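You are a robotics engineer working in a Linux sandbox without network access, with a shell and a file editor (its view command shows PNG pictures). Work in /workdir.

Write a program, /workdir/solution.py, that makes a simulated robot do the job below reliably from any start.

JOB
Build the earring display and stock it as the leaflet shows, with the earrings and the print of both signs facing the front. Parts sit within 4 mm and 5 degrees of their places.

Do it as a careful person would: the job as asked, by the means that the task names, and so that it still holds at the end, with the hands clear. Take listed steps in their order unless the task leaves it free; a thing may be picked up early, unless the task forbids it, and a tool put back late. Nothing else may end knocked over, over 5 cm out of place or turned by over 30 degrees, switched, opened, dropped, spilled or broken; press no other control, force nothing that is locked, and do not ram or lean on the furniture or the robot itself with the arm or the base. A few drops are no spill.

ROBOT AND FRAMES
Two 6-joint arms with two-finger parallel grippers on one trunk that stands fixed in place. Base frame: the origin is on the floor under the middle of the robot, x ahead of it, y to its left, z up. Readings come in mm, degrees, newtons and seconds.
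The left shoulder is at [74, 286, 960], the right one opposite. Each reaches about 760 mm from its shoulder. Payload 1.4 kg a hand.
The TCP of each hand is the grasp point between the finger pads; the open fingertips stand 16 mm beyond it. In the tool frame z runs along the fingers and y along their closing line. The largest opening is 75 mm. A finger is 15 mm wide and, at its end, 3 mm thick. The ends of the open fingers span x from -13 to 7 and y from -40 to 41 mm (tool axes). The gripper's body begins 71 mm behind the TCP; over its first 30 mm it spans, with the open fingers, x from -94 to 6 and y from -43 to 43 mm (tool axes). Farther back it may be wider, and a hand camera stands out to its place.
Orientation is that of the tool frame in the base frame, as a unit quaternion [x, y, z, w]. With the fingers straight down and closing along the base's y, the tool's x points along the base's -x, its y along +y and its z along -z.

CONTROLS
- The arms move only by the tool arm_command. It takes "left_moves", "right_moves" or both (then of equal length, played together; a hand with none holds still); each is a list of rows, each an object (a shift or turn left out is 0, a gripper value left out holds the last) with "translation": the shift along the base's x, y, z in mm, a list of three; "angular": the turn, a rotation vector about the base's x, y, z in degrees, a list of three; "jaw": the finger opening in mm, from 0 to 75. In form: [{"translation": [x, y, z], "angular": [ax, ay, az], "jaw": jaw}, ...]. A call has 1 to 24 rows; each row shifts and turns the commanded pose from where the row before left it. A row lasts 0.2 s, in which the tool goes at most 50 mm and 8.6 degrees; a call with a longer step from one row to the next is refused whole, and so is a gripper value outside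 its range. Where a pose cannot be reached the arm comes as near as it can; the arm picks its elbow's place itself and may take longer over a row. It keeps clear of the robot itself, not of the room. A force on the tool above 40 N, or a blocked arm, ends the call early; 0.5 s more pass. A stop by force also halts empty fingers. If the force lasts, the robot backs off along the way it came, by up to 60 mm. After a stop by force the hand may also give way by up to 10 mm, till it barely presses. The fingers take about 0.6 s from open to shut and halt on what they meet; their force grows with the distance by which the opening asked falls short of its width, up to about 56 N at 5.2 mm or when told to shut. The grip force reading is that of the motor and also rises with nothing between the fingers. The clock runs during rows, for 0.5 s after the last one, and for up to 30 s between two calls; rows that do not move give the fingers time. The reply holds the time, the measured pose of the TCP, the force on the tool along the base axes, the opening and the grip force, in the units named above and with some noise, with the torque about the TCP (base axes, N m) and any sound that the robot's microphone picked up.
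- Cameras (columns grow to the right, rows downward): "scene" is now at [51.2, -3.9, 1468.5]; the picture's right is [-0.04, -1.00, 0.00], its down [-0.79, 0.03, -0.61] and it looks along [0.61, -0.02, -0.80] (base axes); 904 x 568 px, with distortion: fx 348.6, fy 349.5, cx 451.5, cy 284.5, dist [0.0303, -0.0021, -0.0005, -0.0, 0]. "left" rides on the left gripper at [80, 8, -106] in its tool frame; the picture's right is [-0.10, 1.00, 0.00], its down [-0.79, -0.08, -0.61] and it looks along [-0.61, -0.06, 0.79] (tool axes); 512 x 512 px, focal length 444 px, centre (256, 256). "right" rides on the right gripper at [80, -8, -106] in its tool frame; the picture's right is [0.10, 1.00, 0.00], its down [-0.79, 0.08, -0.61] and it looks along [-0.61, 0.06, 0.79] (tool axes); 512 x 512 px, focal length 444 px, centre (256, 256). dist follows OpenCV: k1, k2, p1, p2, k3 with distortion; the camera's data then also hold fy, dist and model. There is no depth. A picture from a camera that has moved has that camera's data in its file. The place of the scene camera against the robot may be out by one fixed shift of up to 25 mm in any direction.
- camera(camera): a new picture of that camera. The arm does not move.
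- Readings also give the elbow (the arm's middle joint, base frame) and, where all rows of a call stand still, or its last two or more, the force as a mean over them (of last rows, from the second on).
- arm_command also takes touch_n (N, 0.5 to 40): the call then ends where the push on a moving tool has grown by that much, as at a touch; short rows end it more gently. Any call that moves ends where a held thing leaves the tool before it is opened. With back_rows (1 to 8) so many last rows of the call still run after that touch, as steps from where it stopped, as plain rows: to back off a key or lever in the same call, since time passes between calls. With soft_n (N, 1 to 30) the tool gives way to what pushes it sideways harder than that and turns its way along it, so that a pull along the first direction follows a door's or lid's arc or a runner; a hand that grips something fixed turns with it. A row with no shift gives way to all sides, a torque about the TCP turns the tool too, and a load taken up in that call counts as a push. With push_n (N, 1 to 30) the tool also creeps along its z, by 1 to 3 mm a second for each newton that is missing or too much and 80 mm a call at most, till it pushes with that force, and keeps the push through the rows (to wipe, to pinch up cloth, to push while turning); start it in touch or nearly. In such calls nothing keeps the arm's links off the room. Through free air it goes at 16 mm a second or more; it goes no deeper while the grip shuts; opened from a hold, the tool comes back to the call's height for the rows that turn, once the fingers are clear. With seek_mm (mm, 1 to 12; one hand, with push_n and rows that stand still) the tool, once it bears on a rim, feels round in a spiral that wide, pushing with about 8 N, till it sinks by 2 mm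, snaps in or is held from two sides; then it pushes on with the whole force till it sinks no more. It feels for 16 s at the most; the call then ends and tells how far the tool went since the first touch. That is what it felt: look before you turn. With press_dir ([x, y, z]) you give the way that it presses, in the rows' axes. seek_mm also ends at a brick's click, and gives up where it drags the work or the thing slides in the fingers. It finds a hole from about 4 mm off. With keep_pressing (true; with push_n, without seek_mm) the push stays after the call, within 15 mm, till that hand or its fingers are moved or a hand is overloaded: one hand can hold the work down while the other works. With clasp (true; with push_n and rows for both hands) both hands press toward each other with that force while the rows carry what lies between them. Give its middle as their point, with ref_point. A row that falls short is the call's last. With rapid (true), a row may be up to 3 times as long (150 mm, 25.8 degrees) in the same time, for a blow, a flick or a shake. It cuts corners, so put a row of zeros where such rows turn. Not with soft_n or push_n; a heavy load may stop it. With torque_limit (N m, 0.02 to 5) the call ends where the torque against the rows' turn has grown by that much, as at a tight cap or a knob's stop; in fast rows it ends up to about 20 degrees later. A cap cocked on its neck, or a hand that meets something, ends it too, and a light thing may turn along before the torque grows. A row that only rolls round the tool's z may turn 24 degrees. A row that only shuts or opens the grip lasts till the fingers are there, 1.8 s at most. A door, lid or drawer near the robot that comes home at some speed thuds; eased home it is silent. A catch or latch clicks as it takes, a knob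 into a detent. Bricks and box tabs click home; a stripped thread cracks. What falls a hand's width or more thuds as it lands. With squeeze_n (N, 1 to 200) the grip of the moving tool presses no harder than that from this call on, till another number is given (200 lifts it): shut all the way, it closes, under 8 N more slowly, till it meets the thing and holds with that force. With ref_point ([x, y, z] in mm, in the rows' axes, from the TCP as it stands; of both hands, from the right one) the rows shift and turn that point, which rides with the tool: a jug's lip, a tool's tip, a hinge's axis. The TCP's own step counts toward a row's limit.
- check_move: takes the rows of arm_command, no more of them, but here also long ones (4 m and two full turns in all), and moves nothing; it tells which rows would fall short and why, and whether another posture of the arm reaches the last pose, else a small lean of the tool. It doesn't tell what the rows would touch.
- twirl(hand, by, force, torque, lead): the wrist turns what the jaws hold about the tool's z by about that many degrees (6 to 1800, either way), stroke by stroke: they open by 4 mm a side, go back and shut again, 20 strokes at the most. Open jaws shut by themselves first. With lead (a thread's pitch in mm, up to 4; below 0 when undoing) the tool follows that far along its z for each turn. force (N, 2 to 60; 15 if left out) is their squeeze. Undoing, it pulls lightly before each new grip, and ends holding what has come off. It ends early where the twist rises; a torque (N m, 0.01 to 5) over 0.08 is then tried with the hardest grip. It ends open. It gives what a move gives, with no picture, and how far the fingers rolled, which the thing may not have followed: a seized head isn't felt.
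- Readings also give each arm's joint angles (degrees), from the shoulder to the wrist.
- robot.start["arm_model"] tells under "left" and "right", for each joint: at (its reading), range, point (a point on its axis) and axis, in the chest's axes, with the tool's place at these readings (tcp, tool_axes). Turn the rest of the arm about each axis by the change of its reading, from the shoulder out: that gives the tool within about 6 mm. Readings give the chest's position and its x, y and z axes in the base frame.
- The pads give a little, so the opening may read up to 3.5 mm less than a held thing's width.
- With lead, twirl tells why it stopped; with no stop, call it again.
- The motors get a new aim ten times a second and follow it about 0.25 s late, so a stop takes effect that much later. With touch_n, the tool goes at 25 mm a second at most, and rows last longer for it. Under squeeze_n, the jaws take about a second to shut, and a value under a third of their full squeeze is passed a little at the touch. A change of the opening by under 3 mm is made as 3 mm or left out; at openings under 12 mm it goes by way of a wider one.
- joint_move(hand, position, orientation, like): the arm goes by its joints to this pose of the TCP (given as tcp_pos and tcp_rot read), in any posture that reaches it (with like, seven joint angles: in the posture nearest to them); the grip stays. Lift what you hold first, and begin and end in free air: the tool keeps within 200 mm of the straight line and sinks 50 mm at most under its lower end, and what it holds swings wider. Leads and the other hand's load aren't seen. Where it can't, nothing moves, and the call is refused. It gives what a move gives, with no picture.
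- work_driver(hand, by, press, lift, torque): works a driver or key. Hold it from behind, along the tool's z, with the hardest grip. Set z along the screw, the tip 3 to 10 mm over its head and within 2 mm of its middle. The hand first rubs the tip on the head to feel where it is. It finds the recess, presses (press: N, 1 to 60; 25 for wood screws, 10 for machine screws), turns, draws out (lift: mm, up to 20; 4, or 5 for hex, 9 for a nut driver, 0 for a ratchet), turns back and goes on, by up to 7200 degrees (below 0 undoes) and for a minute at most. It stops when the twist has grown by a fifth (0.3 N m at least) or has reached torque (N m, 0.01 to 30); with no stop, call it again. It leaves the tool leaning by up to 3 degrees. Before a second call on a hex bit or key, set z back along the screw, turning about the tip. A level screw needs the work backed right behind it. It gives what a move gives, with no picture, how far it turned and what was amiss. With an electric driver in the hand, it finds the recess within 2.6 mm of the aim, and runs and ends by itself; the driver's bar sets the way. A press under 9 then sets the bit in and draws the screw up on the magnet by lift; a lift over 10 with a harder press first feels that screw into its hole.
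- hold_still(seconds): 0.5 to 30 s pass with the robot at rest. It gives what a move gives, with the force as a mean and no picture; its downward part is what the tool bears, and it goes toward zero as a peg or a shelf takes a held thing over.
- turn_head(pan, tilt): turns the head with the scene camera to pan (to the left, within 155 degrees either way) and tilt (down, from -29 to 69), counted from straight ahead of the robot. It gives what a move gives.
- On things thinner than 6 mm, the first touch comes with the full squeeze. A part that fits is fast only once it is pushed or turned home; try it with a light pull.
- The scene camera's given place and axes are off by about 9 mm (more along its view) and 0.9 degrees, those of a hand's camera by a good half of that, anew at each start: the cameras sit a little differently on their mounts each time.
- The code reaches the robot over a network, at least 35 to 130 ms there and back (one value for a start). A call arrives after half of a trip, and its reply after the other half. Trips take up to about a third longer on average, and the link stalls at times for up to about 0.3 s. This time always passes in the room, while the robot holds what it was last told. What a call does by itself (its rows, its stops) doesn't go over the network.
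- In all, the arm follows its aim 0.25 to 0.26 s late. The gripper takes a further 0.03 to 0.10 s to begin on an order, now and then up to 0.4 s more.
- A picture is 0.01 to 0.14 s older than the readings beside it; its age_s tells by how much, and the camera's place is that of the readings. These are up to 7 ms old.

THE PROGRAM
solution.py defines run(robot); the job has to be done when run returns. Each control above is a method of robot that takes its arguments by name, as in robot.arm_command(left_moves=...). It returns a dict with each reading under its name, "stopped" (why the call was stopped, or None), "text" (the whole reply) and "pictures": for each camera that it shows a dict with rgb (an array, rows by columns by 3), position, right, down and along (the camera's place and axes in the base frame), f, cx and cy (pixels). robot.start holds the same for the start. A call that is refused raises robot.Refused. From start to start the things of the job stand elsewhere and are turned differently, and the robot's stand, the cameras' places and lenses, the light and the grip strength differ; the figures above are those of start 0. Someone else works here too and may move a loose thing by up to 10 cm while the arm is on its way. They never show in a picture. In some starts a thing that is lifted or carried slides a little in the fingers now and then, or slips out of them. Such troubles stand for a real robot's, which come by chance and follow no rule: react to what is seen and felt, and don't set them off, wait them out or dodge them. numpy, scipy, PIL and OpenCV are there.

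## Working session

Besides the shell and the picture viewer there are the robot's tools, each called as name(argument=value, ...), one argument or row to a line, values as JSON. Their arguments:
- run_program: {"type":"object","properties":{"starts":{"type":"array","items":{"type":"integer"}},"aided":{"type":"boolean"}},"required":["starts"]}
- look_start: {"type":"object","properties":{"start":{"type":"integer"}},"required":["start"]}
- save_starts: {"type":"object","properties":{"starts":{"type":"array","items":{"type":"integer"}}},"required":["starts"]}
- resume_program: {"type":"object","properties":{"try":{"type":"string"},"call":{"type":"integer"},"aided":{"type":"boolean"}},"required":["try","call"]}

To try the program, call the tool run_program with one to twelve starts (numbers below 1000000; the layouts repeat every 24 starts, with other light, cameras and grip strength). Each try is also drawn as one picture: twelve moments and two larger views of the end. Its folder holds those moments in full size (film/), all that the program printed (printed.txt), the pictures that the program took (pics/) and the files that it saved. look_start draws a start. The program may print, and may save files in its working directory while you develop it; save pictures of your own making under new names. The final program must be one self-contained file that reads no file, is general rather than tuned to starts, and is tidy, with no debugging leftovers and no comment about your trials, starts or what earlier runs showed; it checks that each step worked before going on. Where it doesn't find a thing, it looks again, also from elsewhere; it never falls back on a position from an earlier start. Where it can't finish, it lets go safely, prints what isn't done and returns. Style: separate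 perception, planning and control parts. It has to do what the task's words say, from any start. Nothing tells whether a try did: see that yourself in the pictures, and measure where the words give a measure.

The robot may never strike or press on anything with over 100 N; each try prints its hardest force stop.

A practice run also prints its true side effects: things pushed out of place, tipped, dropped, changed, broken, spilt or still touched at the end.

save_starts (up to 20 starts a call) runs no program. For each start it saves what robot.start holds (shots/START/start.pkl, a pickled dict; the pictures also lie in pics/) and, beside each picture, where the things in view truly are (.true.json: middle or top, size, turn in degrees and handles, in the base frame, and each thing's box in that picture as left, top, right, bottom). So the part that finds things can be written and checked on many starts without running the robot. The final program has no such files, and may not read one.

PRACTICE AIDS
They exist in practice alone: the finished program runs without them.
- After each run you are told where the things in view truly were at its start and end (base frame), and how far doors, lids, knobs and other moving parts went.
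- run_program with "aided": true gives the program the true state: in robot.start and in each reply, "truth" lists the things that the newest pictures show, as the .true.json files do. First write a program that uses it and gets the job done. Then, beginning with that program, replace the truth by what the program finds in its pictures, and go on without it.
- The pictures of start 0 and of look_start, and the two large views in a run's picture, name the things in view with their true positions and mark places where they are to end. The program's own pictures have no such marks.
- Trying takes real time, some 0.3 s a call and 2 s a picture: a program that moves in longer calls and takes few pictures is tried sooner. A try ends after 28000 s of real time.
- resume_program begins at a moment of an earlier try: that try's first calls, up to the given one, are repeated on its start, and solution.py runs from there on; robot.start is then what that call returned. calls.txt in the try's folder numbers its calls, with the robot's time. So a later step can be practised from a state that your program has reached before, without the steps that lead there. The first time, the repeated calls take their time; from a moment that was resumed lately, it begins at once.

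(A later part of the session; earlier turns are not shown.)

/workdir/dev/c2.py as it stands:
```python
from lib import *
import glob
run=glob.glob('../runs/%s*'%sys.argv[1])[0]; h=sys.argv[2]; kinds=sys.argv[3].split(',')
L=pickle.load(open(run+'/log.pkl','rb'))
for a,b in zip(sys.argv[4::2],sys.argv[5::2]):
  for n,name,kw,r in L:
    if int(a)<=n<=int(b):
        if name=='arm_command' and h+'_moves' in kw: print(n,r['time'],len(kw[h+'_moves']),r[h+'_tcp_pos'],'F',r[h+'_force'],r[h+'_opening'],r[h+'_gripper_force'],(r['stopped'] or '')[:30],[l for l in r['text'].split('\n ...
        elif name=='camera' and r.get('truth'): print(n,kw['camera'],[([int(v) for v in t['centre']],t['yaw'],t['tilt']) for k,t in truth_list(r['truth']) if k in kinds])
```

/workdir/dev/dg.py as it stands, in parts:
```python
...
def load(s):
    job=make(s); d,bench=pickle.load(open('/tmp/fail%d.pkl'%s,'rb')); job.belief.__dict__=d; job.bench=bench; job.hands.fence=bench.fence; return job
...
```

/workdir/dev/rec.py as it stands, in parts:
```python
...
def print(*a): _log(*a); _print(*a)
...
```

```bash
cd /workdir; grep -n "INSTALL\|Setback\|DRAW\|PUSH\|RIM\|PARK\|STAGE\|WORK\|LEANS\|STAND" runs/027_start32/say.txt | cut -c1-150; cat dev/cl2.py; cd dev; python3 cl2.py 027_start32 | cut -c1-400
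```

```text
9:22 WORKPLACE [620.7,37.9,-86.] [415.,50.,-90.] 28
10:22 PARK shelf 1 [429.,23.1,88.1] [500.,310.,-90.] left 1.97
13:44 PARK shelf 3 [428.5,265.7,91.4] [420.,385.,-90.] left 1.86
16:64 RIM left 28 28 [-101.8,-41.8,26.1] [-0.,0.5,-0.9]
31:Setback: the base does not follow the hand.
32:120 WORKPLACE [429.6,47.,-88.9] [430.,50.,-93.] 4
33:120 INSTALL side 2 left 3.47 1 [0.,12.,67.7] [-0.,0.9,-0.5]
42:152 INSTALL side 1 left 4.19 1 [0.,-3.,64.7] [-0.,0.9,-0.5]
51:186 INSTALL shelf 2 left 3.96 -1 [-2.1,0.,17.7] [0.1,0.,-1.]
63:234 INSTALL shelf 1 left 4.25 -1 [-2.1,0.,17.7] [0.1,0.,-1.]
75:282 INSTALL shelf 3 left 4.76 -1 [-4.1,0.,18.1] [0.3,0.,-1.]
88:328 INSTALL card 2 right 5.74 1 [-0.1,0.,61.9] [-0.5,-0.,-0.8]
97:363 INSTALL card 1 right 5.08 1 [9.6,0.,61.3] [-0.6,-0.,-0.8]
106:396 DRAW card 5 right 1.13 [0.,0.,61.] [0.,0.,-1.]
111:420 INSTALL card 3 right 5.14 1 [10.1,0.,61.7] [-0.1,-0.,-1.]
121:456 STAGE
122:456 INSTALL card 6 right 2.32 1 [0.,0.,61.] [0.,0.,-1.]
131:489 INSTALL card 6 left 2.85 -1 [0.,0.,61.] [0.,0.,-1.]
142:528 INSTALL card 4 right 2.74 1 [2.1,0.,61.7] [-0.1,-0.,-1.]
151:565 INSTALL card 5 right 3.41 1 [4.1,0.,62.1] [-0.3,-0.,-1.]
160:601 INSTALL price right 2.66 1 [0.,0.,43.] [0.,0.,-1.]
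169:634 INSTALL header right 6.95 1 [12.4,0.,37.4] [-0.8,-0.,-0.6]
190:708 PUSH right 15 15 [6.1,-129.5,23.1] [-0.4,-0.,-0.9]
193:Setback: the card rest has slipped in the hand.
194:727 PUSH right 5 5 [6.1,-129.5,23.1] [-0.4,-0.,-0.9]
196:Setback: the card rest has slipped in the hand.
197:744 LEANS [-6.8, -6.8, -7.6, 5.4, 5.5, 4.6] ['/6', '/6', '/6', '/6', '/6', '/6']
198:744 STAND card 2 left 3.39 -1 [-2.1,9.7,67.1] [0.1,0.3,-1.]
205:758 STAND card 1 left 2.93 -1 [0.,9.9,66.4] [0.,0.3,-1.]
207:761 STAND card 3 left 2.64 -1 [-2.1,11.8,67.5] [0.1,0.1,-1.]
214:773 STAND card 6 left 0.61 1 [0.,-16.1,66.9] [0.,0.1,-1.]
227:791 STAND card 5 left 0.54 1 [0.,-16.1,66.9] [0.,0.1,-1.]
240:809 STAND card 4 left 0.58 1 [0.,-16.1,66.9] [0.,0.1,-1.]
242:814 LEANS [6.5, 6.4, 7.0, 5.0, -0.8, -4.7] ['/6', '/6', '/6', '/6', '/1', '/6']
243:814 STAND card 2 left 1.56 1 [-4.1,-16.2,67.9] [0.3,0.1,-1.]
254:830 STAND card 1 left 1.18 1 [-2.1,-16.2,67.5] [0.1,0.1,-1.]
267:848 STAND card 3 left 0.88 1 [0.,-16.1,66.9] [0.,0.1,-1.]
278:864 STAND card 6 left 2.34 -1 [0.,11.9,66.9] [0.,0.1,-1.]
285:876 STAND card 4 left 0.59 1 [0.,-16.1,66.9] [0.,0.1,-1.]
287:883 LEANS [-5.5, -6.3, -6.4, 5.2, -0.7, 5.8] ['/6', '/6', '/6', '/6', '/0', '/6']
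288:883 STAND card 2 left 3.49 -1 [-2.1,9.7,67.1] [0.1,0.3,-1.]
295:898 STAND card 1 left 2.96 -1 [0.,9.9,66.4] [0.,0.3,-1.]
297:901 STAND card 3 left 2.73 -1 [-2.1,11.8,67.5] [0.1,0.1,-1.]
304:916 STAND card 6 left 0.64 1 [0.,-16.1,66.9] [0.,0.1,-1.]
315:932 STAND card 4 left 0.59 1 [0.,-16.1,66.9] [0.,0.1,-1.]
326:950 LEANS [6.2, 6.4, 4.9, -1.3, -0.8, -1.0] ['/6', '/6', '/6', '/0', '/0', '/0']
327:950 STAND card 2 left 1.57 1 [-4.1,-16.2,67.9] [0.3,0.1,-1.]
336:965 STAND card 1 left 1.03 1 [0.,-16.1,66.9] [0.,0.1,-1.]
349:984 STAND card 3 left 0.76 1 [0.,-16.1,66.9] [0.,0.1,-1.]
364:1007 LEANS [-5.5, 4.2, -4.6, 0.1, -0.1, 1.4] ['/6', '/4', '/6', '/0', '/0', '/0']
365:1007 STAND card 2 left 1.46 1 [-4.1,-16.2,67.9] [0.3,0.1,-1.]
374:1023 STAND card 1 left 3.04 -1 [0.,9.9,66.4] [0.,0.3,-1.]
381:1035 STAND card 3 left 2.69 -1 [-4.1,14.,68.1] [0.3,0.,-1.]
392:1053 LEANS [6.5, -2.5, 3.6, -0.1, -0.1, 1.7] ['/6', '/3', '/2', '/0', '/0', '/0']
393:1053 STAND card 1 left 1.14 1 [-2.1,-16.2,67.5] [0.1,0.1,-1.]
402:1069 LEANS [-2.6, -2.7, 3.3, 1.0, 0.8, 1.3] ['/3', '/3', '/2', '/0', '/0', '/0']
from lib import *
import glob
run=glob.glob('../runs/%s*'%sys.argv[1])[0]
L=pickle.load(open(run+'/log.pkl','rb')); H={}; t=0; base=None
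for n,name,kw,r in L:
    t=r.get('time',t)
    if r.get('truth') is not None and name=='camera':
        T=truth_list(r['truth'])
        for k,c in T:
            if k=='base': base=c
            if k=='card' and c['centre'][2]>800:
                z=c['centre'][2]; lev=int(round((z-813)/42)); p=carry(inverse(flat((*base['centre'][:2],base['yaw']))),np.array(c['centre'],float))
                if abs(z-813-42*lev)>2 or abs(abs(p[0])-37)>6 or lev>2 or abs(p[1]-SIDE_Y-TENON_Y[lev])>8: continue
                h=H.setdefault('BMT'[lev]+'LR'[int(p[0]>0)],[]); v='%d%s'%(c['tilt'],'b' if p[1]-SIDE_Y-TENON_Y[lev]>0.3 and c['tilt']>1 else '')
                if h and h[-1][0]==v: h[-1][2]=t
                else: h.append([v,t,t])
for k,h in H.items(): print(k,' '.join('%s[%d-%d]'%tuple(x) for x in h))
TR 1[501-501] 6b[505-533] 6[535-535] 6b[537-893] 6[903-917] 6b[920-1009] 8b[1012-1012] 6[1014-1119] 2[1125-1125] 1[1128-1128] 6b[1130-1238] 6[1240-1340] 0[1345-1345] 2[1348-1348] 4[1355-1430] 0[1436-1436] 3[1438-1532]
TL 0[541-541] 6[545-920] 6b[923-928] 6[930-1009] 8b[1012-1012] 6[1014-1146] 0[1150-1150] 1[1153-1155] 6b[1157-1238] 6[1240-1364] 4[1370-1370] 0[1373-1373] 1[1376-1376] 6b[1378-1453] 6[1457-1505] 2[1509-1509] 3[1511-1532]
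MR 1[616-698] 6[700-917] 6b[920-1038] 6[1042-1173] 1[1178-1178] 3[1180-1180] 6b[1183-1264] 6[1270-1392] 4[1394-1394] 3[1399-1399] 1[1402-1402] 2[1405-1405] 3[1407-1407] 6b[1409-1473] 3[1477-1477] 1[1479-1482] 2[1489-1532]
BR 1[660-660] 6[664-682] 0[755-755] 6[759-893] 8[898-898] 6[903-1311] 3[1316-1316] 0[1318-1318] 2b[1320-1320] 0[1327-1532]
ML 1[707-707] 6[711-893] 8[898-898] 6[903-1056] 0[1060-1060] 2[1062-1064] 6b[1066-1198] 6[1202-1286] 2[1291-1291] 1[1294-1294] 3[1296-1296] 0[1304-1532]
BL 1[795-795] 6[799-893] 8[898-898] 6[903-1082] 2[1087-1087] 0[1089-1092] 2[1094-1094] 1[1101-1119] 0[1125-1532]
```

```bash
cd /workdir; sed -n '16,32p;106,110p;169,196p' runs/027_start32/say.txt | cut -c1-150; grep -A6 "PUSH" runs/027_start5/say.txt | cut -c1-150; grep -n "closed\|held\|Setback\|LOST" runs/027_start5/say.txt | cut -c1-120
```

```text
64 RIM left 28 28 [-101.8,-41.8,26.1] [-0.,0.5,-0.9]
73    rim [2.2,0.7,-0.3,-0.2,0.4,0.]
77    slide [-37.8,-0.7,-0.5] lag [-14.,2.9,0.2] F 16.00 slip [0.4,-2.3,0.3] 26.60
80    slide [-37.4,3.6,0.1] lag [-10.8,1.9,-0.5] F 19.48 slip [0.1,0.1,-0.9] 26.60
83    slide [-42.1,2.7,-0.7] lag [-4.2,5.2,1.1] F 22.21 slip [-0.,-3.7,-0.6] 26.60
86    slide [-35.7,8.7,-2.5] lag [-0.9,3.4,0.5] F 23.00 slip [0.,0.3,-0.1] 26.60
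89    slide [-40.2,7.8,-3.9] lag [-6.4,4.1,-1.2] F 23.00 slip [0.1,-0.2,0.1] 26.60
92    slide [-33.8,5.2,-1.6] lag [-17.,5.6,-0.6] F 23.00 slip [-0.2,-0.7,1.3] 26.60
95    slide [-30.8,6.2,-0.7] lag [-18.7,3.4,-1.5] F 23.00 slip [-0.1,-0.4,1.7] 26.60
98    slide [-18.7,3.4,-1.5] lag [-16.8,3.1,-2.1] F 23.00 slip [0.3,0.7,0.7] 26.60
101    slide [-16.8,3.1,-2.1] lag [-15.8,3.3,-2.2] F 23.00 slip [-0.,-0.,0.7] 26.60
104    slide [-15.8,3.3,-2.2] lag [-15.5,3.1,-2.1] F 23.00 slip [-0.,-0.,0.8] 26.60
107    slide [-15.5,3.1,-2.1] lag [-15.3,3.3,-2.1] F 23.00 slip [-0.,-0.3,1.] 26.60
110    slide [-15.3,3.3,-2.1] lag [-16.5,3.6,-1.9] F 23.00 slip [-0.2,-0.4,1.7] 26.60
113    slide [-16.5,3.6,-1.9] lag [-14.6,3.,-2.5] F 23.00 slip [0.2,0.5,0.8] 26.60
Setback: the base does not follow the hand.
120 WORKPLACE [429.6,47.,-88.9] [430.,50.,-93.] 4
396 DRAW card 5 right 1.13 [0.,0.,61.] [0.,0.,-1.]
409 closed 1.10 53.60 [-0.1,0.9,-0.8,0.3,0.3,-0.4]
412    slide [-37.8,0.1,0.] lag [-1.1,-0.6,1.2] F 6.00 slip [-0.3,0.6,-0.5] 1.10
415    slide [-38.9,-0.5,1.2] lag [0.7,-1.,1.] F 6.27 slip [-0.3,0.2,-0.1] 1.10
418    slide [-29.6,-0.9,1.1] lag [-1.,0.3,1.7] F 6.11 slip [-0.2,-0.2,-0.3] 1.10
634 INSTALL header right 6.95 1 [12.4,0.,37.4] [-0.8,-0.,-0.6]
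646 closed 4.20 54.00 [-4.1,0.6,-0.2,-0.1,-0.9,-0.1]
649 held 4.20 [-4.3,0.,-0.2,-0.1,-1.3,-0.]
653     high [1.1,0.6,38.9] [3.3,2.7,52.4] [2.5,4.5,-0.8] lean [-0.,0.4]
656     hover [3.7,1.5,23.8] [4.8,-0.5,37.7] [3.3,4.7,0.6] lean [0.1,0.1]
659     land [3.,3.1,15.5] [3.2,5.2,29.3] [2.9,4.7,-0.8] lean [-0.2,-0.4]
662     sweep [-0.6,-6.9,3.1] [-0.1,-7.,15.3] [1.2,4.1,0.] lean [-0.5,-1.]
666     hover [0.6,3.4,18.7] [-0.8,2.,32.6] [2.4,4.7,0.4] lean [-0.,-0.6]
669     land [0.8,-3.3,7.9] [-0.,0.3,18.] [1.6,3.4,-1.3] lean [0.5,0.2]
672     sweep [0.1,2.6,4.8] [1.3,3.7,15.8] [3.,3.7,-0.5] lean [1.2,1.5]
675     sweep [-5.2,-6.4,1.1] [0.5,-6.7,14.2] [0.7,4.4,0.1] lean [1.8,3.7]
679     hover [12.8,-0.3,21.7] [11.7,0.2,36.3] [2.8,4.9,-0.3] lean [0.4,0.2]
682     land [2.3,0.9,2.8] [2.3,2.7,15.3] [2.,4.2,-0.7] lean [0.1,0.4]
685     hover [-0.4,-0.1,3.9] [0.8,3.1,19.1] [2.9,5.1,-1.2] lean [0.2,0.7]
688     land [0.5,0.3,-0.9] [1.3,3.5,3.5] [2.6,1.5,-1.1] lean [1.,1.6]
691     sweep [-0.9,-1.5,-3.8] [1.2,0.4,-1.9] [2.2,0.6,-0.7] lean [2.6,3.5]
694     hover [0.3,-0.2,2.4] [1.8,0.8,12.8] [-0.5,3.5,-0.3] lean [2.5,3.1]
697     land [0.8,0.1,1.2] [1.2,0.1,4.2] [-0.5,1.,0.] lean [3.1,3.8]
700     press [1.2,1.,0.9] [1.,0.3,1.5] [0.7,0.2,0.3] lean [2.3,2.5]
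703     upright [0.,0.2,0.9] [0.4,-0.8,1.4] [0.4,0.1,0.3] lean [-0.2,0.1]
708     DONE [-0.5,0.,0.8] [0.,-1.,1.1] [-0.,0.1,0.3] 0.38 T[509,50,958]/-89/0
708 PUSH right 15 15 [6.1,-129.5,23.1] [-0.4,-0.,-0.9]
718    slide [37.5,-0.7,0.1] lag [-0.7,2.9,-2.1] F 6.00 slip [-2.8,6.8,2.8] 0.00
721    slide [38.4,2.1,-2.1] lag [-4.9,-1.8,-0.6] F 5.82 slip [-1.,-5.4,5.1] 0.00
Setback: the card rest has slipped in the hand.
727 PUSH right 5 5 [6.1,-129.5,23.1] [-0.4,-0.,-0.9]
736    slide [24.9,-0.4,0.1] lag [-2.5,-0.3,-1.1] F 6.00 slip [-1.6,2.5,6.] 0.00
Setback: the card rest has slipped in the hand.
809 PUSH right 11 11 [6.1,-129.5,23.1] [-0.4,-0.,-0.9]
819    slide [39.8,-6.1,-0.4] lag [-7.1,2.,-1.3] F 6.00 slip [-3.,0.1,6.3] 0.20
Setback: the card rest has slipped in the hand.
825 PUSH right 6 6 [6.1,-129.5,23.1] [-0.4,-0.,-0.9]
834    slide [33.4,-4.8,0.2] lag [-2.7,1.2,-0.5] F 6.00 slip [-0.9,0.4,3.9] 0.00
837 LEANS [5.0, 4.8, 5.3, 5.6, 5.7, 5.1] ['/6', '/6', '/6', '/6', '/6', '/6']
837 STAND card 1 left 0.70 1 [0.,-16.1,66.9] [0.,0.1,-1.]
840       lean card 1 6.25 T[459,81,897]/-91/6
842       lean card 1 6.52 T[459,81,897]/-91/6
844       lean card 1 6.50 T[459,81,897]/-91/6
11:30 closed 35.20 53.80 [-0.1,-0.6,0.9,-0.2,0.3,-0.2]
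12:33 held 35.20 [0.9,-0.1,-0.1,-0.,0.5,-0.1]
14:50 closed 35.40 53.80 [-1.5,-2.3,-0.1,-0.,-0.3,0.1]
15:53 held 35.40 [-3.3,-0.,0.4,0.,0.5,-0.1]
28:Setback: stopped in row 8 (left hand): the held thing left the tool; the commanded pose is now the measured one.
43:164 closed 5.50 54.20 [0.2,-0.8,0.3,0.4,0.2,0.]
44:167 held 5.50 [0.2,0.,-0.9,0.3,0.1,0.1]
52:203 closed 5.50 54.00 [0.3,-0.8,0.3,0.1,0.2,-0.1]
53:206 held 5.50 [0.7,0.,-2.2,0.,0.2,0.]
63:248 closed 0.00 36.30 [-0.5,3.5,-10.2,-0.,0.9,0.4]
65:Setback: the shelf 1 is not in the hand.
67:252 LOST shelf 1 [445.3,338.,770.9]
70:270 closed 35.20 53.40 [1.4,-0.4,-1.3,0.1,0.1,0.3]
71:273 held 35.20 [1.2,0.2,-0.9,0.,0.2,0.3]
96:362 closed 35.20 53.90 [0.8,0.1,-0.8,-0.6,0.5,0.]
97:365 held 35.20 [1.4,-0.1,-1.6,-0.,0.7,-0.]
108:403 closed 35.20 53.70 [1.5,0.1,-0.6,-0.,0.1,-0.1]
109:406 held 35.20 [1.6,0.1,-0.3,-0.,0.,-0.1]
121:454 closed 1.10 53.90 [0.2,-0.,0.2,0.3,0.1,-0.3]
122:457 held 1.10 [0.,0.,0.1,-0.1,0.4,-0.]
130:489 closed 1.10 54.30 [-1.2,0.1,-1.9,-0.3,0.2,0.2]
131:492 held 1.10 [-1.5,0.,-2.,-0.1,0.3,0.]
139:525 closed 1.10 53.50 [1.,-0.4,-1.,-0.1,-0.1,0.3]
140:528 held 1.10 [4.4,0.6,-7.2,0.3,1.4,0.9]
152:570 closed 1.10 54.20 [0.9,0.2,-0.8,-0.,0.2,0.2]
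153:573 held 1.10 [0.7,0.,-0.6,-0.2,0.3,-0.1]
161:608 closed 1.10 53.90 [-0.1,1.6,0.2,-0.7,0.1,-0.4]
162:611 held 1.10 [0.1,-0.,0.7,-0.2,0.2,-0.]
170:643 closed 1.10 54.00 [1.4,-0.5,-0.8,-0.,0.1,-0.1]
174:659 closed 1.10 54.40 [-0.5,-0.1,-0.6,-0.1,-0.1,-0.1]
175:662 held 1.10 [-0.1,0.1,-1.,0.,-0.2,0.]
185:701 closed 1.10 53.50 [-0.5,-0.3,2.1,0.,0.2,-0.1]
186:704 held 1.10 [-0.4,-0.,1.9,0.1,0.4,0.1]
196:744 closed 4.20 54.20 [1.1,0.4,-0.8,0.2,0.1,0.6]
197:747 held 4.00 [0.8,-0.1,0.6,0.1,-0.,-0.1]
219:Setback: the card rest has slipped in the hand.
322:Setback: the card 1 is out of reach.
376:Setback: the card 1 is out of reach.
```

```bash
cd /workdir; sed -n '16,30p;60,70p' runs/027_start5/say.txt | cut -c1-150; cd dev; python3 c2.py 027_start5 left shelf 236 252 | cut -c1-220; python3 - <<'EOF'
import pickle,glob
for run in sorted(glob.glob('../runs/02[5-7]*')):
    L=pickle.load(open(run+'/log.pkl','rb')); print(run)
    jaw={'left':75,'right':75}
    for n,name,kw,r in L:
        if name!='arm_command': continue
        for h in jaw:
            for m in kw.get(h+'_moves',[]): jaw[h]=m.get('jaw',jaw[h])
            if jaw[h]==0 and r[h+'_opening']>.5 and r[h+'_gripper_force']<30: print('  ',n,h,r[h+'_opening'],r[h+'_gripper_force'],r[h+'_tcp_pos'])
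EOF
```

```text
61 RIM left 52 52 [101.8,36.2,26.1] [-0.,0.5,-0.9]
72    rim [-1.4,-0.4,-1.,-0.1,-0.,-0.2]
76    slide [-37.,-5.7,-1.9] lag [-4.9,3.9,-3.2] F 16.00 slip [-0.2,1.6,-0.2] 26.40
79    slide [-35.9,1.4,-4.] lag [-4.8,2.7,-4.8] F 17.09 slip [0.,0.7,-0.5] 26.40
82    slide [-35.7,0.2,-5.5] lag [-1.,2.5,-4.6] F 18.43 slip [0.,0.6,-0.8] 26.40
85    slide [-39.7,-0.7,-5.4] lag [1.7,4.5,-5.] F 18.85 slip [0.,0.4,-0.8] 26.40
88    slide [2.1,2.2,42.3] lag [0.8,-1.5,13.1] F 18.60 slip [-0.1,1.1,-1.3] 27.30
91    slide [1.,-2.6,36.8] lag [-1.1,-3.3,7.9] F 21.85 slip [0.1,0.2,-1.3] 26.60
94    slide [-0.8,-4.9,39.5] lag [-1.3,-1.3,10.3] F 23.00 slip [0.1,0.5,-0.6] 26.60
97    slide [-1.,-2.9,41.9] lag [-3.,-1.2,10.1] F 23.00 slip [-0.,-0.1,-0.1] 26.80
100    slide [-2.7,-2.7,41.6] lag [-4.,-1.7,9.5] F 23.00 slip [0.2,-0.6,0.1] 26.60
103    slide [-11.5,-2.7,35.2] lag [-6.,3.2,6.6] F 23.00 slip [-0.2,-1.4,4.] 26.40
Setback: stopped in row 8 (left hand): the held thing left the tool; the commanded pose is now the measured one.
110 WORKPLACE [467.9,46.1,-100.1] [400.,50.,-90.] 10
110 RIM left 10 10 [-101.8,-39.6,26.1] [-0.,0.3,-1.]
228     level [0.,-0.4,0.6] [0.,-0.8,1.6] [-0.3,0.4,0.1] lean [-0.2]
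233     DONE [-0.,-0.2,0.6] [-0.,-0.3,0.3] [-0.4,-0.1,0.1] -0.31 T[433,129,856]/-91/0
233 INSTALL shelf 1 left 3.83 -1 [-2.1,0.,17.7] [0.1,0.,-1.]
248 closed 0.00 36.30 [-0.5,3.5,-10.2,-0.,0.9,0.4]
251   look 0.01 s0.0 shelf 1=0.01/36 BAD
Setback: the shelf 1 is not in the hand.
The shelf 1 has slipped out of the hand.
252 LOST shelf 1 [445.3,338.,770.9]
   search shelf 1 0.74 [458. 337.  91.]
257 INSTALL shelf 1 left 3.84 -1 [-2.1,0.,17.7] [0.1,0.,-1.]
270 closed 35.20 53.40 [1.4,-0.4,-1.3,0.1,0.1,0.3]
236 334.1 3 [461.6, 336.3, 790.0] F [-4.1, -1.6, 0.7] 51.5 0.0  []
237 left [([372, 290, 746], -91.0, 0), ([454, 334, 746], 90.0, 0), ([357, -246, 746], -90.0, 0)]
238 335.2 2 [453.6, 335.1, 778.6] F [-2.9, 0.6, 1.4] 51.5 0.0  []
239 336.0 1 [457.6, 333.5, 783.2] F [-1.5, 0.0, -1.7] 51.5 0.2  []
240 336.7 1 [458.4, 331.1, 782.4] F [-5.0, -0.6, 1.2] 51.5 0.0  []
241 337.5 1 [458.4, 330.7, 782.5] F [-1.8, 0.2, 1.5] 51.5 0.1  []
242 left [([372, 290, 746], -91.0, 0), ([454, 334, 746], 90.0, 0), ([357, -246, 746], -90.0, 0)]
243 339.1 5 [464.5, 331.5, 769.7] F [-4.2, 0.4, 8.7] 51.7 0.2  []
244 339.9 1 [463.7, 334.5, 769.2] F [3.0, 0.4, 10.5] 51.5 0.0  []
245 340.6 1 [463.6, 331.8, 768.8] F [2.3, 1.8, 12.7] 51.5 0.1  []
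246 341.4 1 [463.5, 331.9, 768.6] F [2.8, 1.7, 15.4] 51.5 0.0  []
247 left [([372, 290, 746], -91.0, 0), ([454, 334, 746], 90.0, 0), ([357, -246, 746], -90.0, 0)]
248 342.7 1 [450.2, 331.0, 767.0] F [-2.6, 1.4, 14.5] 0.0 36.3  []
249 343.4 1 [450.4, 331.6, 768.5] F [-0.8, 0.8, 7.1] 0.0 35.9  []
250 345.4 7 [449.5, 331.3, 796.2] F [-2.8, -0.9, -1.4] 0.0 36.4  []
251 left [([372, 290, 746], -91.0, 0), ([463, 333, 746], 90.0, 0), ([357, -246, 746], -90.0, 0)]
252 346.3 1 [449.8, 331.6, 796.5] F [-0.1, 0.0, -2.6] 0.0 36.0  []
../runs/025_start13
   1268 left 0.7 0.2 [443.9, 138.1, 992.5]
   1269 left 0.7 0.0 [444.0, 137.9, 992.5]
   1270 left 0.7 0.1 [446.7, -24.1, 966.1]
   1272 left 0.7 0.1 [454.2, -21.7, 948.7]
   1274 left 0.7 0.1 [454.3, -21.6, 948.8]
   1275 left 0.7 0.0 [287.4, 470.5, 1016.0]
   1276 left 0.7 0.1 [216.9, 491.7, 1001.9]
   1277 left 0.7 0.0 [216.7, 491.6, 1001.9]
   1279 left 0.7 0.1 [216.6, 491.6, 1001.8]
   1281 left 0.7 0.1 [216.5, 491.6, 1001.8]
   1283 left 0.7 0.1 [216.4, 491.5, 1001.7]
   1284 left 0.7 0.0 [216.4, 491.5, 1001.7]
   1286 left 0.7 0.0 [216.3, 491.5, 1001.5]
   1288 left 0.7 0.0 [216.2, 491.4, 1001.5]
   1289 left 0.7 0.0 [216.2, 491.4, 1001.5]
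   1291 left 0.7 0.2 [216.1, 491.4, 1001.4]
   1292 left 0.7 0.0 [216.1, 491.4, 1001.4]
   1294 left 0.7 0.0 [216.1, 491.4, 1001.4]
   1296 left 0.7 0.1 [216.1, 491.3, 1001.4]
   1298 left 0.7 0.0 [216.0, 491.3, 1001.4]
   1300 left 0.7 0.1 [216.0, 491.3, 1001.4]
   1302 left 0.7 0.1 [215.9, 491.3, 1001.4]
   1304 left 0.7 0.1 [215.9, 491.2, 1001.4]
   1305 left 0.7 0.1 [215.9, 491.2, 1001.4]
   1307 left 0.7 0.1 [215.9, 491.2, 1001.4]
   1308 left 0.7 0.0 [215.9, 491.2, 1001.4]
   1310 left 0.7 0.0 [215.9, 491.2, 1001.4]
   1312 left 0.7 0.1 [215.9, 491.2, 1001.4]
   1314 left 0.7 0.0 [215.8, 491.1, 1001.5]
   1315 left 0.7 0.1 [215.8, 491.1, 1001.5]
   1317 left 0.7 0.0 [215.8, 491.1, 1001.5]
   1319 left 0.7 0.0 [215.8, 491.1, 1001.5]
   1321 left 0.7 0.1 [215.8, 491.1, 1001.5]
   1322 left 0.7 0.1 [215.8, 491.1, 1001.5]
../runs/026_start2
../runs/026_start5
   214 left 36.1 0.6 [453.7, 347.1, 785.9]
../runs/027_start26
   728 right 4.5 18.3 [508.2, 8.6, 969.6]
../runs/027_start32
../runs/027_start5
```

```bash
cd /workdir/dev; grep -n "joint_slack\|set_jaw\|choose_poke\|withdraw\|back_out" src/* | cut -c1-140; cat ed.py; cat fake.py
```

```text
src/b_models.py:70:def joint_slack(q):
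src/f_planning.py:69:        return np.minimum(joint_slack(self.belief.as_read(self.hand, postures)), to_neck / 4)
src/f_planning.py:239:def choose_poke(belief, fence, card, way):
src/g_control.py:141:    def set_jaw(self, jaw, squeeze=200):
src/h_skills.py:50:        arm.set_jaw(thickness_of(name) + JAW_PLAY)
src/h_skills.py:62:        arm.set_jaw(0)
src/h_skills.py:92:            watcher.set_jaw(WIDE_OPEN)
src/h_skills.py:111:        self.withdraw(hand, thickness_of(name) + JAW_PLAY)
src/h_skills.py:113:    def withdraw(self, hand, jaw):
src/h_skills.py:114:        self.arms[hand].set_jaw(jaw)
src/h_skills.py:121:            arm.set_jaw(0)
src/h_skills.py:129:    def back_out(self, hand):
src/h_skills.py:133:            arm.set_jaw(arm.opening + JAW_PLAY)
src/h_skills.py:176:        cost, hand, poke = choose_poke(belief, self.fence, card, way)
src/h_skills.py:189:        arm.set_jaw(0, squeeze=15)
src/i_sliding.py:81:                hands.withdraw(hand, RIM_JAW)
src/i_sliding.py:91:        arm.set_jaw(RIM_JAW)
src/i_sliding.py:104:                arm.set_jaw(0)
src/i_sliding.py:107:                arm.set_jaw(RIM_JAW)
src/i_sliding.py:124:            hands.withdraw(hand, thickness_of(card) + JAW_PLAY)
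src/i_sliding.py:133:        arm.set_jaw(0, squeeze=15)
src/j_job.py:47:            self.hands.back_out(hand)
src/j_job.py:69:            arm.set_jaw(jaw)
def sub(f,a,b,c=1):
    f=[n for n in __import__('glob').glob('/workdir/dev/src/'+f+'*')][0]
    s=open(f).read(); assert a in s,(f,a); assert c!=1 or s.count(a)==1,('many',f,a); open(f,'w').write(s.replace(a,b))
# kinematic dry run of the planning on the stored layouts
from lay import *
import lib
class FakeBench:
    def __init__(s,B,e,r):
        P=np.vstack([carry(B.world(n),grid(*shape_of(n).bounds.T)) for n in B.things()]); (_,right,_),(back,left,_)=P.min(0),P.max(0)
        s.b=Bench(e,back,max(left+25,r+965),right,740,np.zeros(MAP_SHAPE,bool)|(np.arange(700)<(700-r-985)/2)); 
class FakeRobot:
    def __init__(s): s.start=None
def make(s):
    B,e,r=belief_of(s); rig=object.__new__(Rig); rig.belief=B; rig.robot=FakeRobot(); rig.grip_force={h:50. for h in HANDS}; rig.tool_reading={}
    for h in HANDS:
        B.offset[h]=RANDOM.normal(0,1,6)*JOINT_OFFSET_SPREAD*.8; B.read[h]=B.as_read(h,PARKED[h]); rig.tool_reading[h]=np.eye(4)
        B.put(h+' arm',None,np.eye(4),JOINT_OFFSET_SPREAD/5); B.put(h+' camera',h,MOUNT[h],MOUNT_SPREAD/10)
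    rig.arms={h:Arm(rig,h) for h in HANDS}
    job=object.__new__(Job); job.rig=rig; job.belief=B; job.hands=Hands(rig); job.sliding=Sliding(job.hands); job.bench=FakeBench(B,e,r).b; job.hands.fence=job.bench.fence; job.drawn=False
    return job
LOG=[]
def put_joints(a,q):
    sl=joint_slack(a.belief.as_read(a.hand,np.array(q))).min(); a.belief.read[a.hand]=a.belief.as_read(a.hand,q[-1]); a.belief.read[a.hand]+=q[-1]-a.joints
    if sl<0: LOG.append('LIMIT%s%.0f'%(a.hand[0],sl))
Arm.move=lambda a,q,free=True:put_joints(a,q)
Arm.bear=lambda a,t,l,p:put_joints(a,a.posture_for(np.array(t)))
Arm.relax=lambda a:None
def set_jaw(a,j,squeeze=200): a.jaw=j; a.belief.opening[a.hand]=j if j else {31.:26.5}.get(a.opening,a.opening-16)
Arm.set_jaw=set_jaw
def look(H,cams,*subjects,**k):
    B=H.belief; names=list(dict.fromkeys(n for s in subjects for n in steady_family(B,s)))
    for h in cams:
        B2,c=foresee(B,h,B.true_joints(h),names); B.cov=B2.cov
        if c<15: LOG.append('fewdots%d'%c)
    return True
Hands.look=look; Hands.truth=lambda *a:''
def say(H,*a):
    if a[0] in('INSTALL','STAND','DRAW'): LOG.append('%s%s:%s%.0f'%(a[0][0] if a[0][0]!='I' else '',a[1][:2],a[2][0],a[3]))
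    if a[0] in('RIM','PUSH'): LOG.append('%s%s%d'%(a[0],a[1][0],a[2]))
    if a[0] in('PARK','STAGE'): LOG.append(a[0])
    if a[0]=='WORKPLACE': LOG.append(str(a[2].round().astype(int)))
Hands.say=say; lib.card_lean=lambda *a:6.; Arm.swing=lambda a,w:a.glide(pose(w)@a.belief.world(a.hand))
def catch(F,end,pose_at): F.arm.glide(F.tool_for(pose_at(F.seat.landing(F.seat.end)+Z*(F.seat.depth+F.seat.hover)))); F.arm.glide(F.tool_for(np.eye(4)))
Fitting.catch=catch
for s in [int(a) for a in sys.argv[1:]]:
    LOG.clear(); t=time.time(); job=make(s); B=job.belief; col=dict(zip(CARDS,'teal white pink teal pink white'.split())); job.rest_home=B.spot('card rest')
    try:
        job.place_base(seats_in_order(B,col))
        job.seats=seats_in_order(B,col)
        for seat in job.seats: job.install(seat)
        job.return_rest(); job.leaning_cards()
        for c in CARDS: B.local[c]=upright(B,c,6)
        for c in CARDS: job.hands.stand_up(c)
        for c in CARDS: B.local[c]=upright(B,c,-6); LOG.append('%.0f'%choose_poke(B,job.bench.fence,c,-1)[0]); B.local[c]=upright(B,c,6)
        for h in HANDS: job.hands.park(h)
    except Setback as e: LOG.append('FAIL '+str(e)); pickle.dump((B.__dict__,job.bench),open('/tmp/fail%d.pkl'%s,'wb'))
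    print(s,' '.join(LOG),'t%.0f'%(time.time()-t),flush=True)
```

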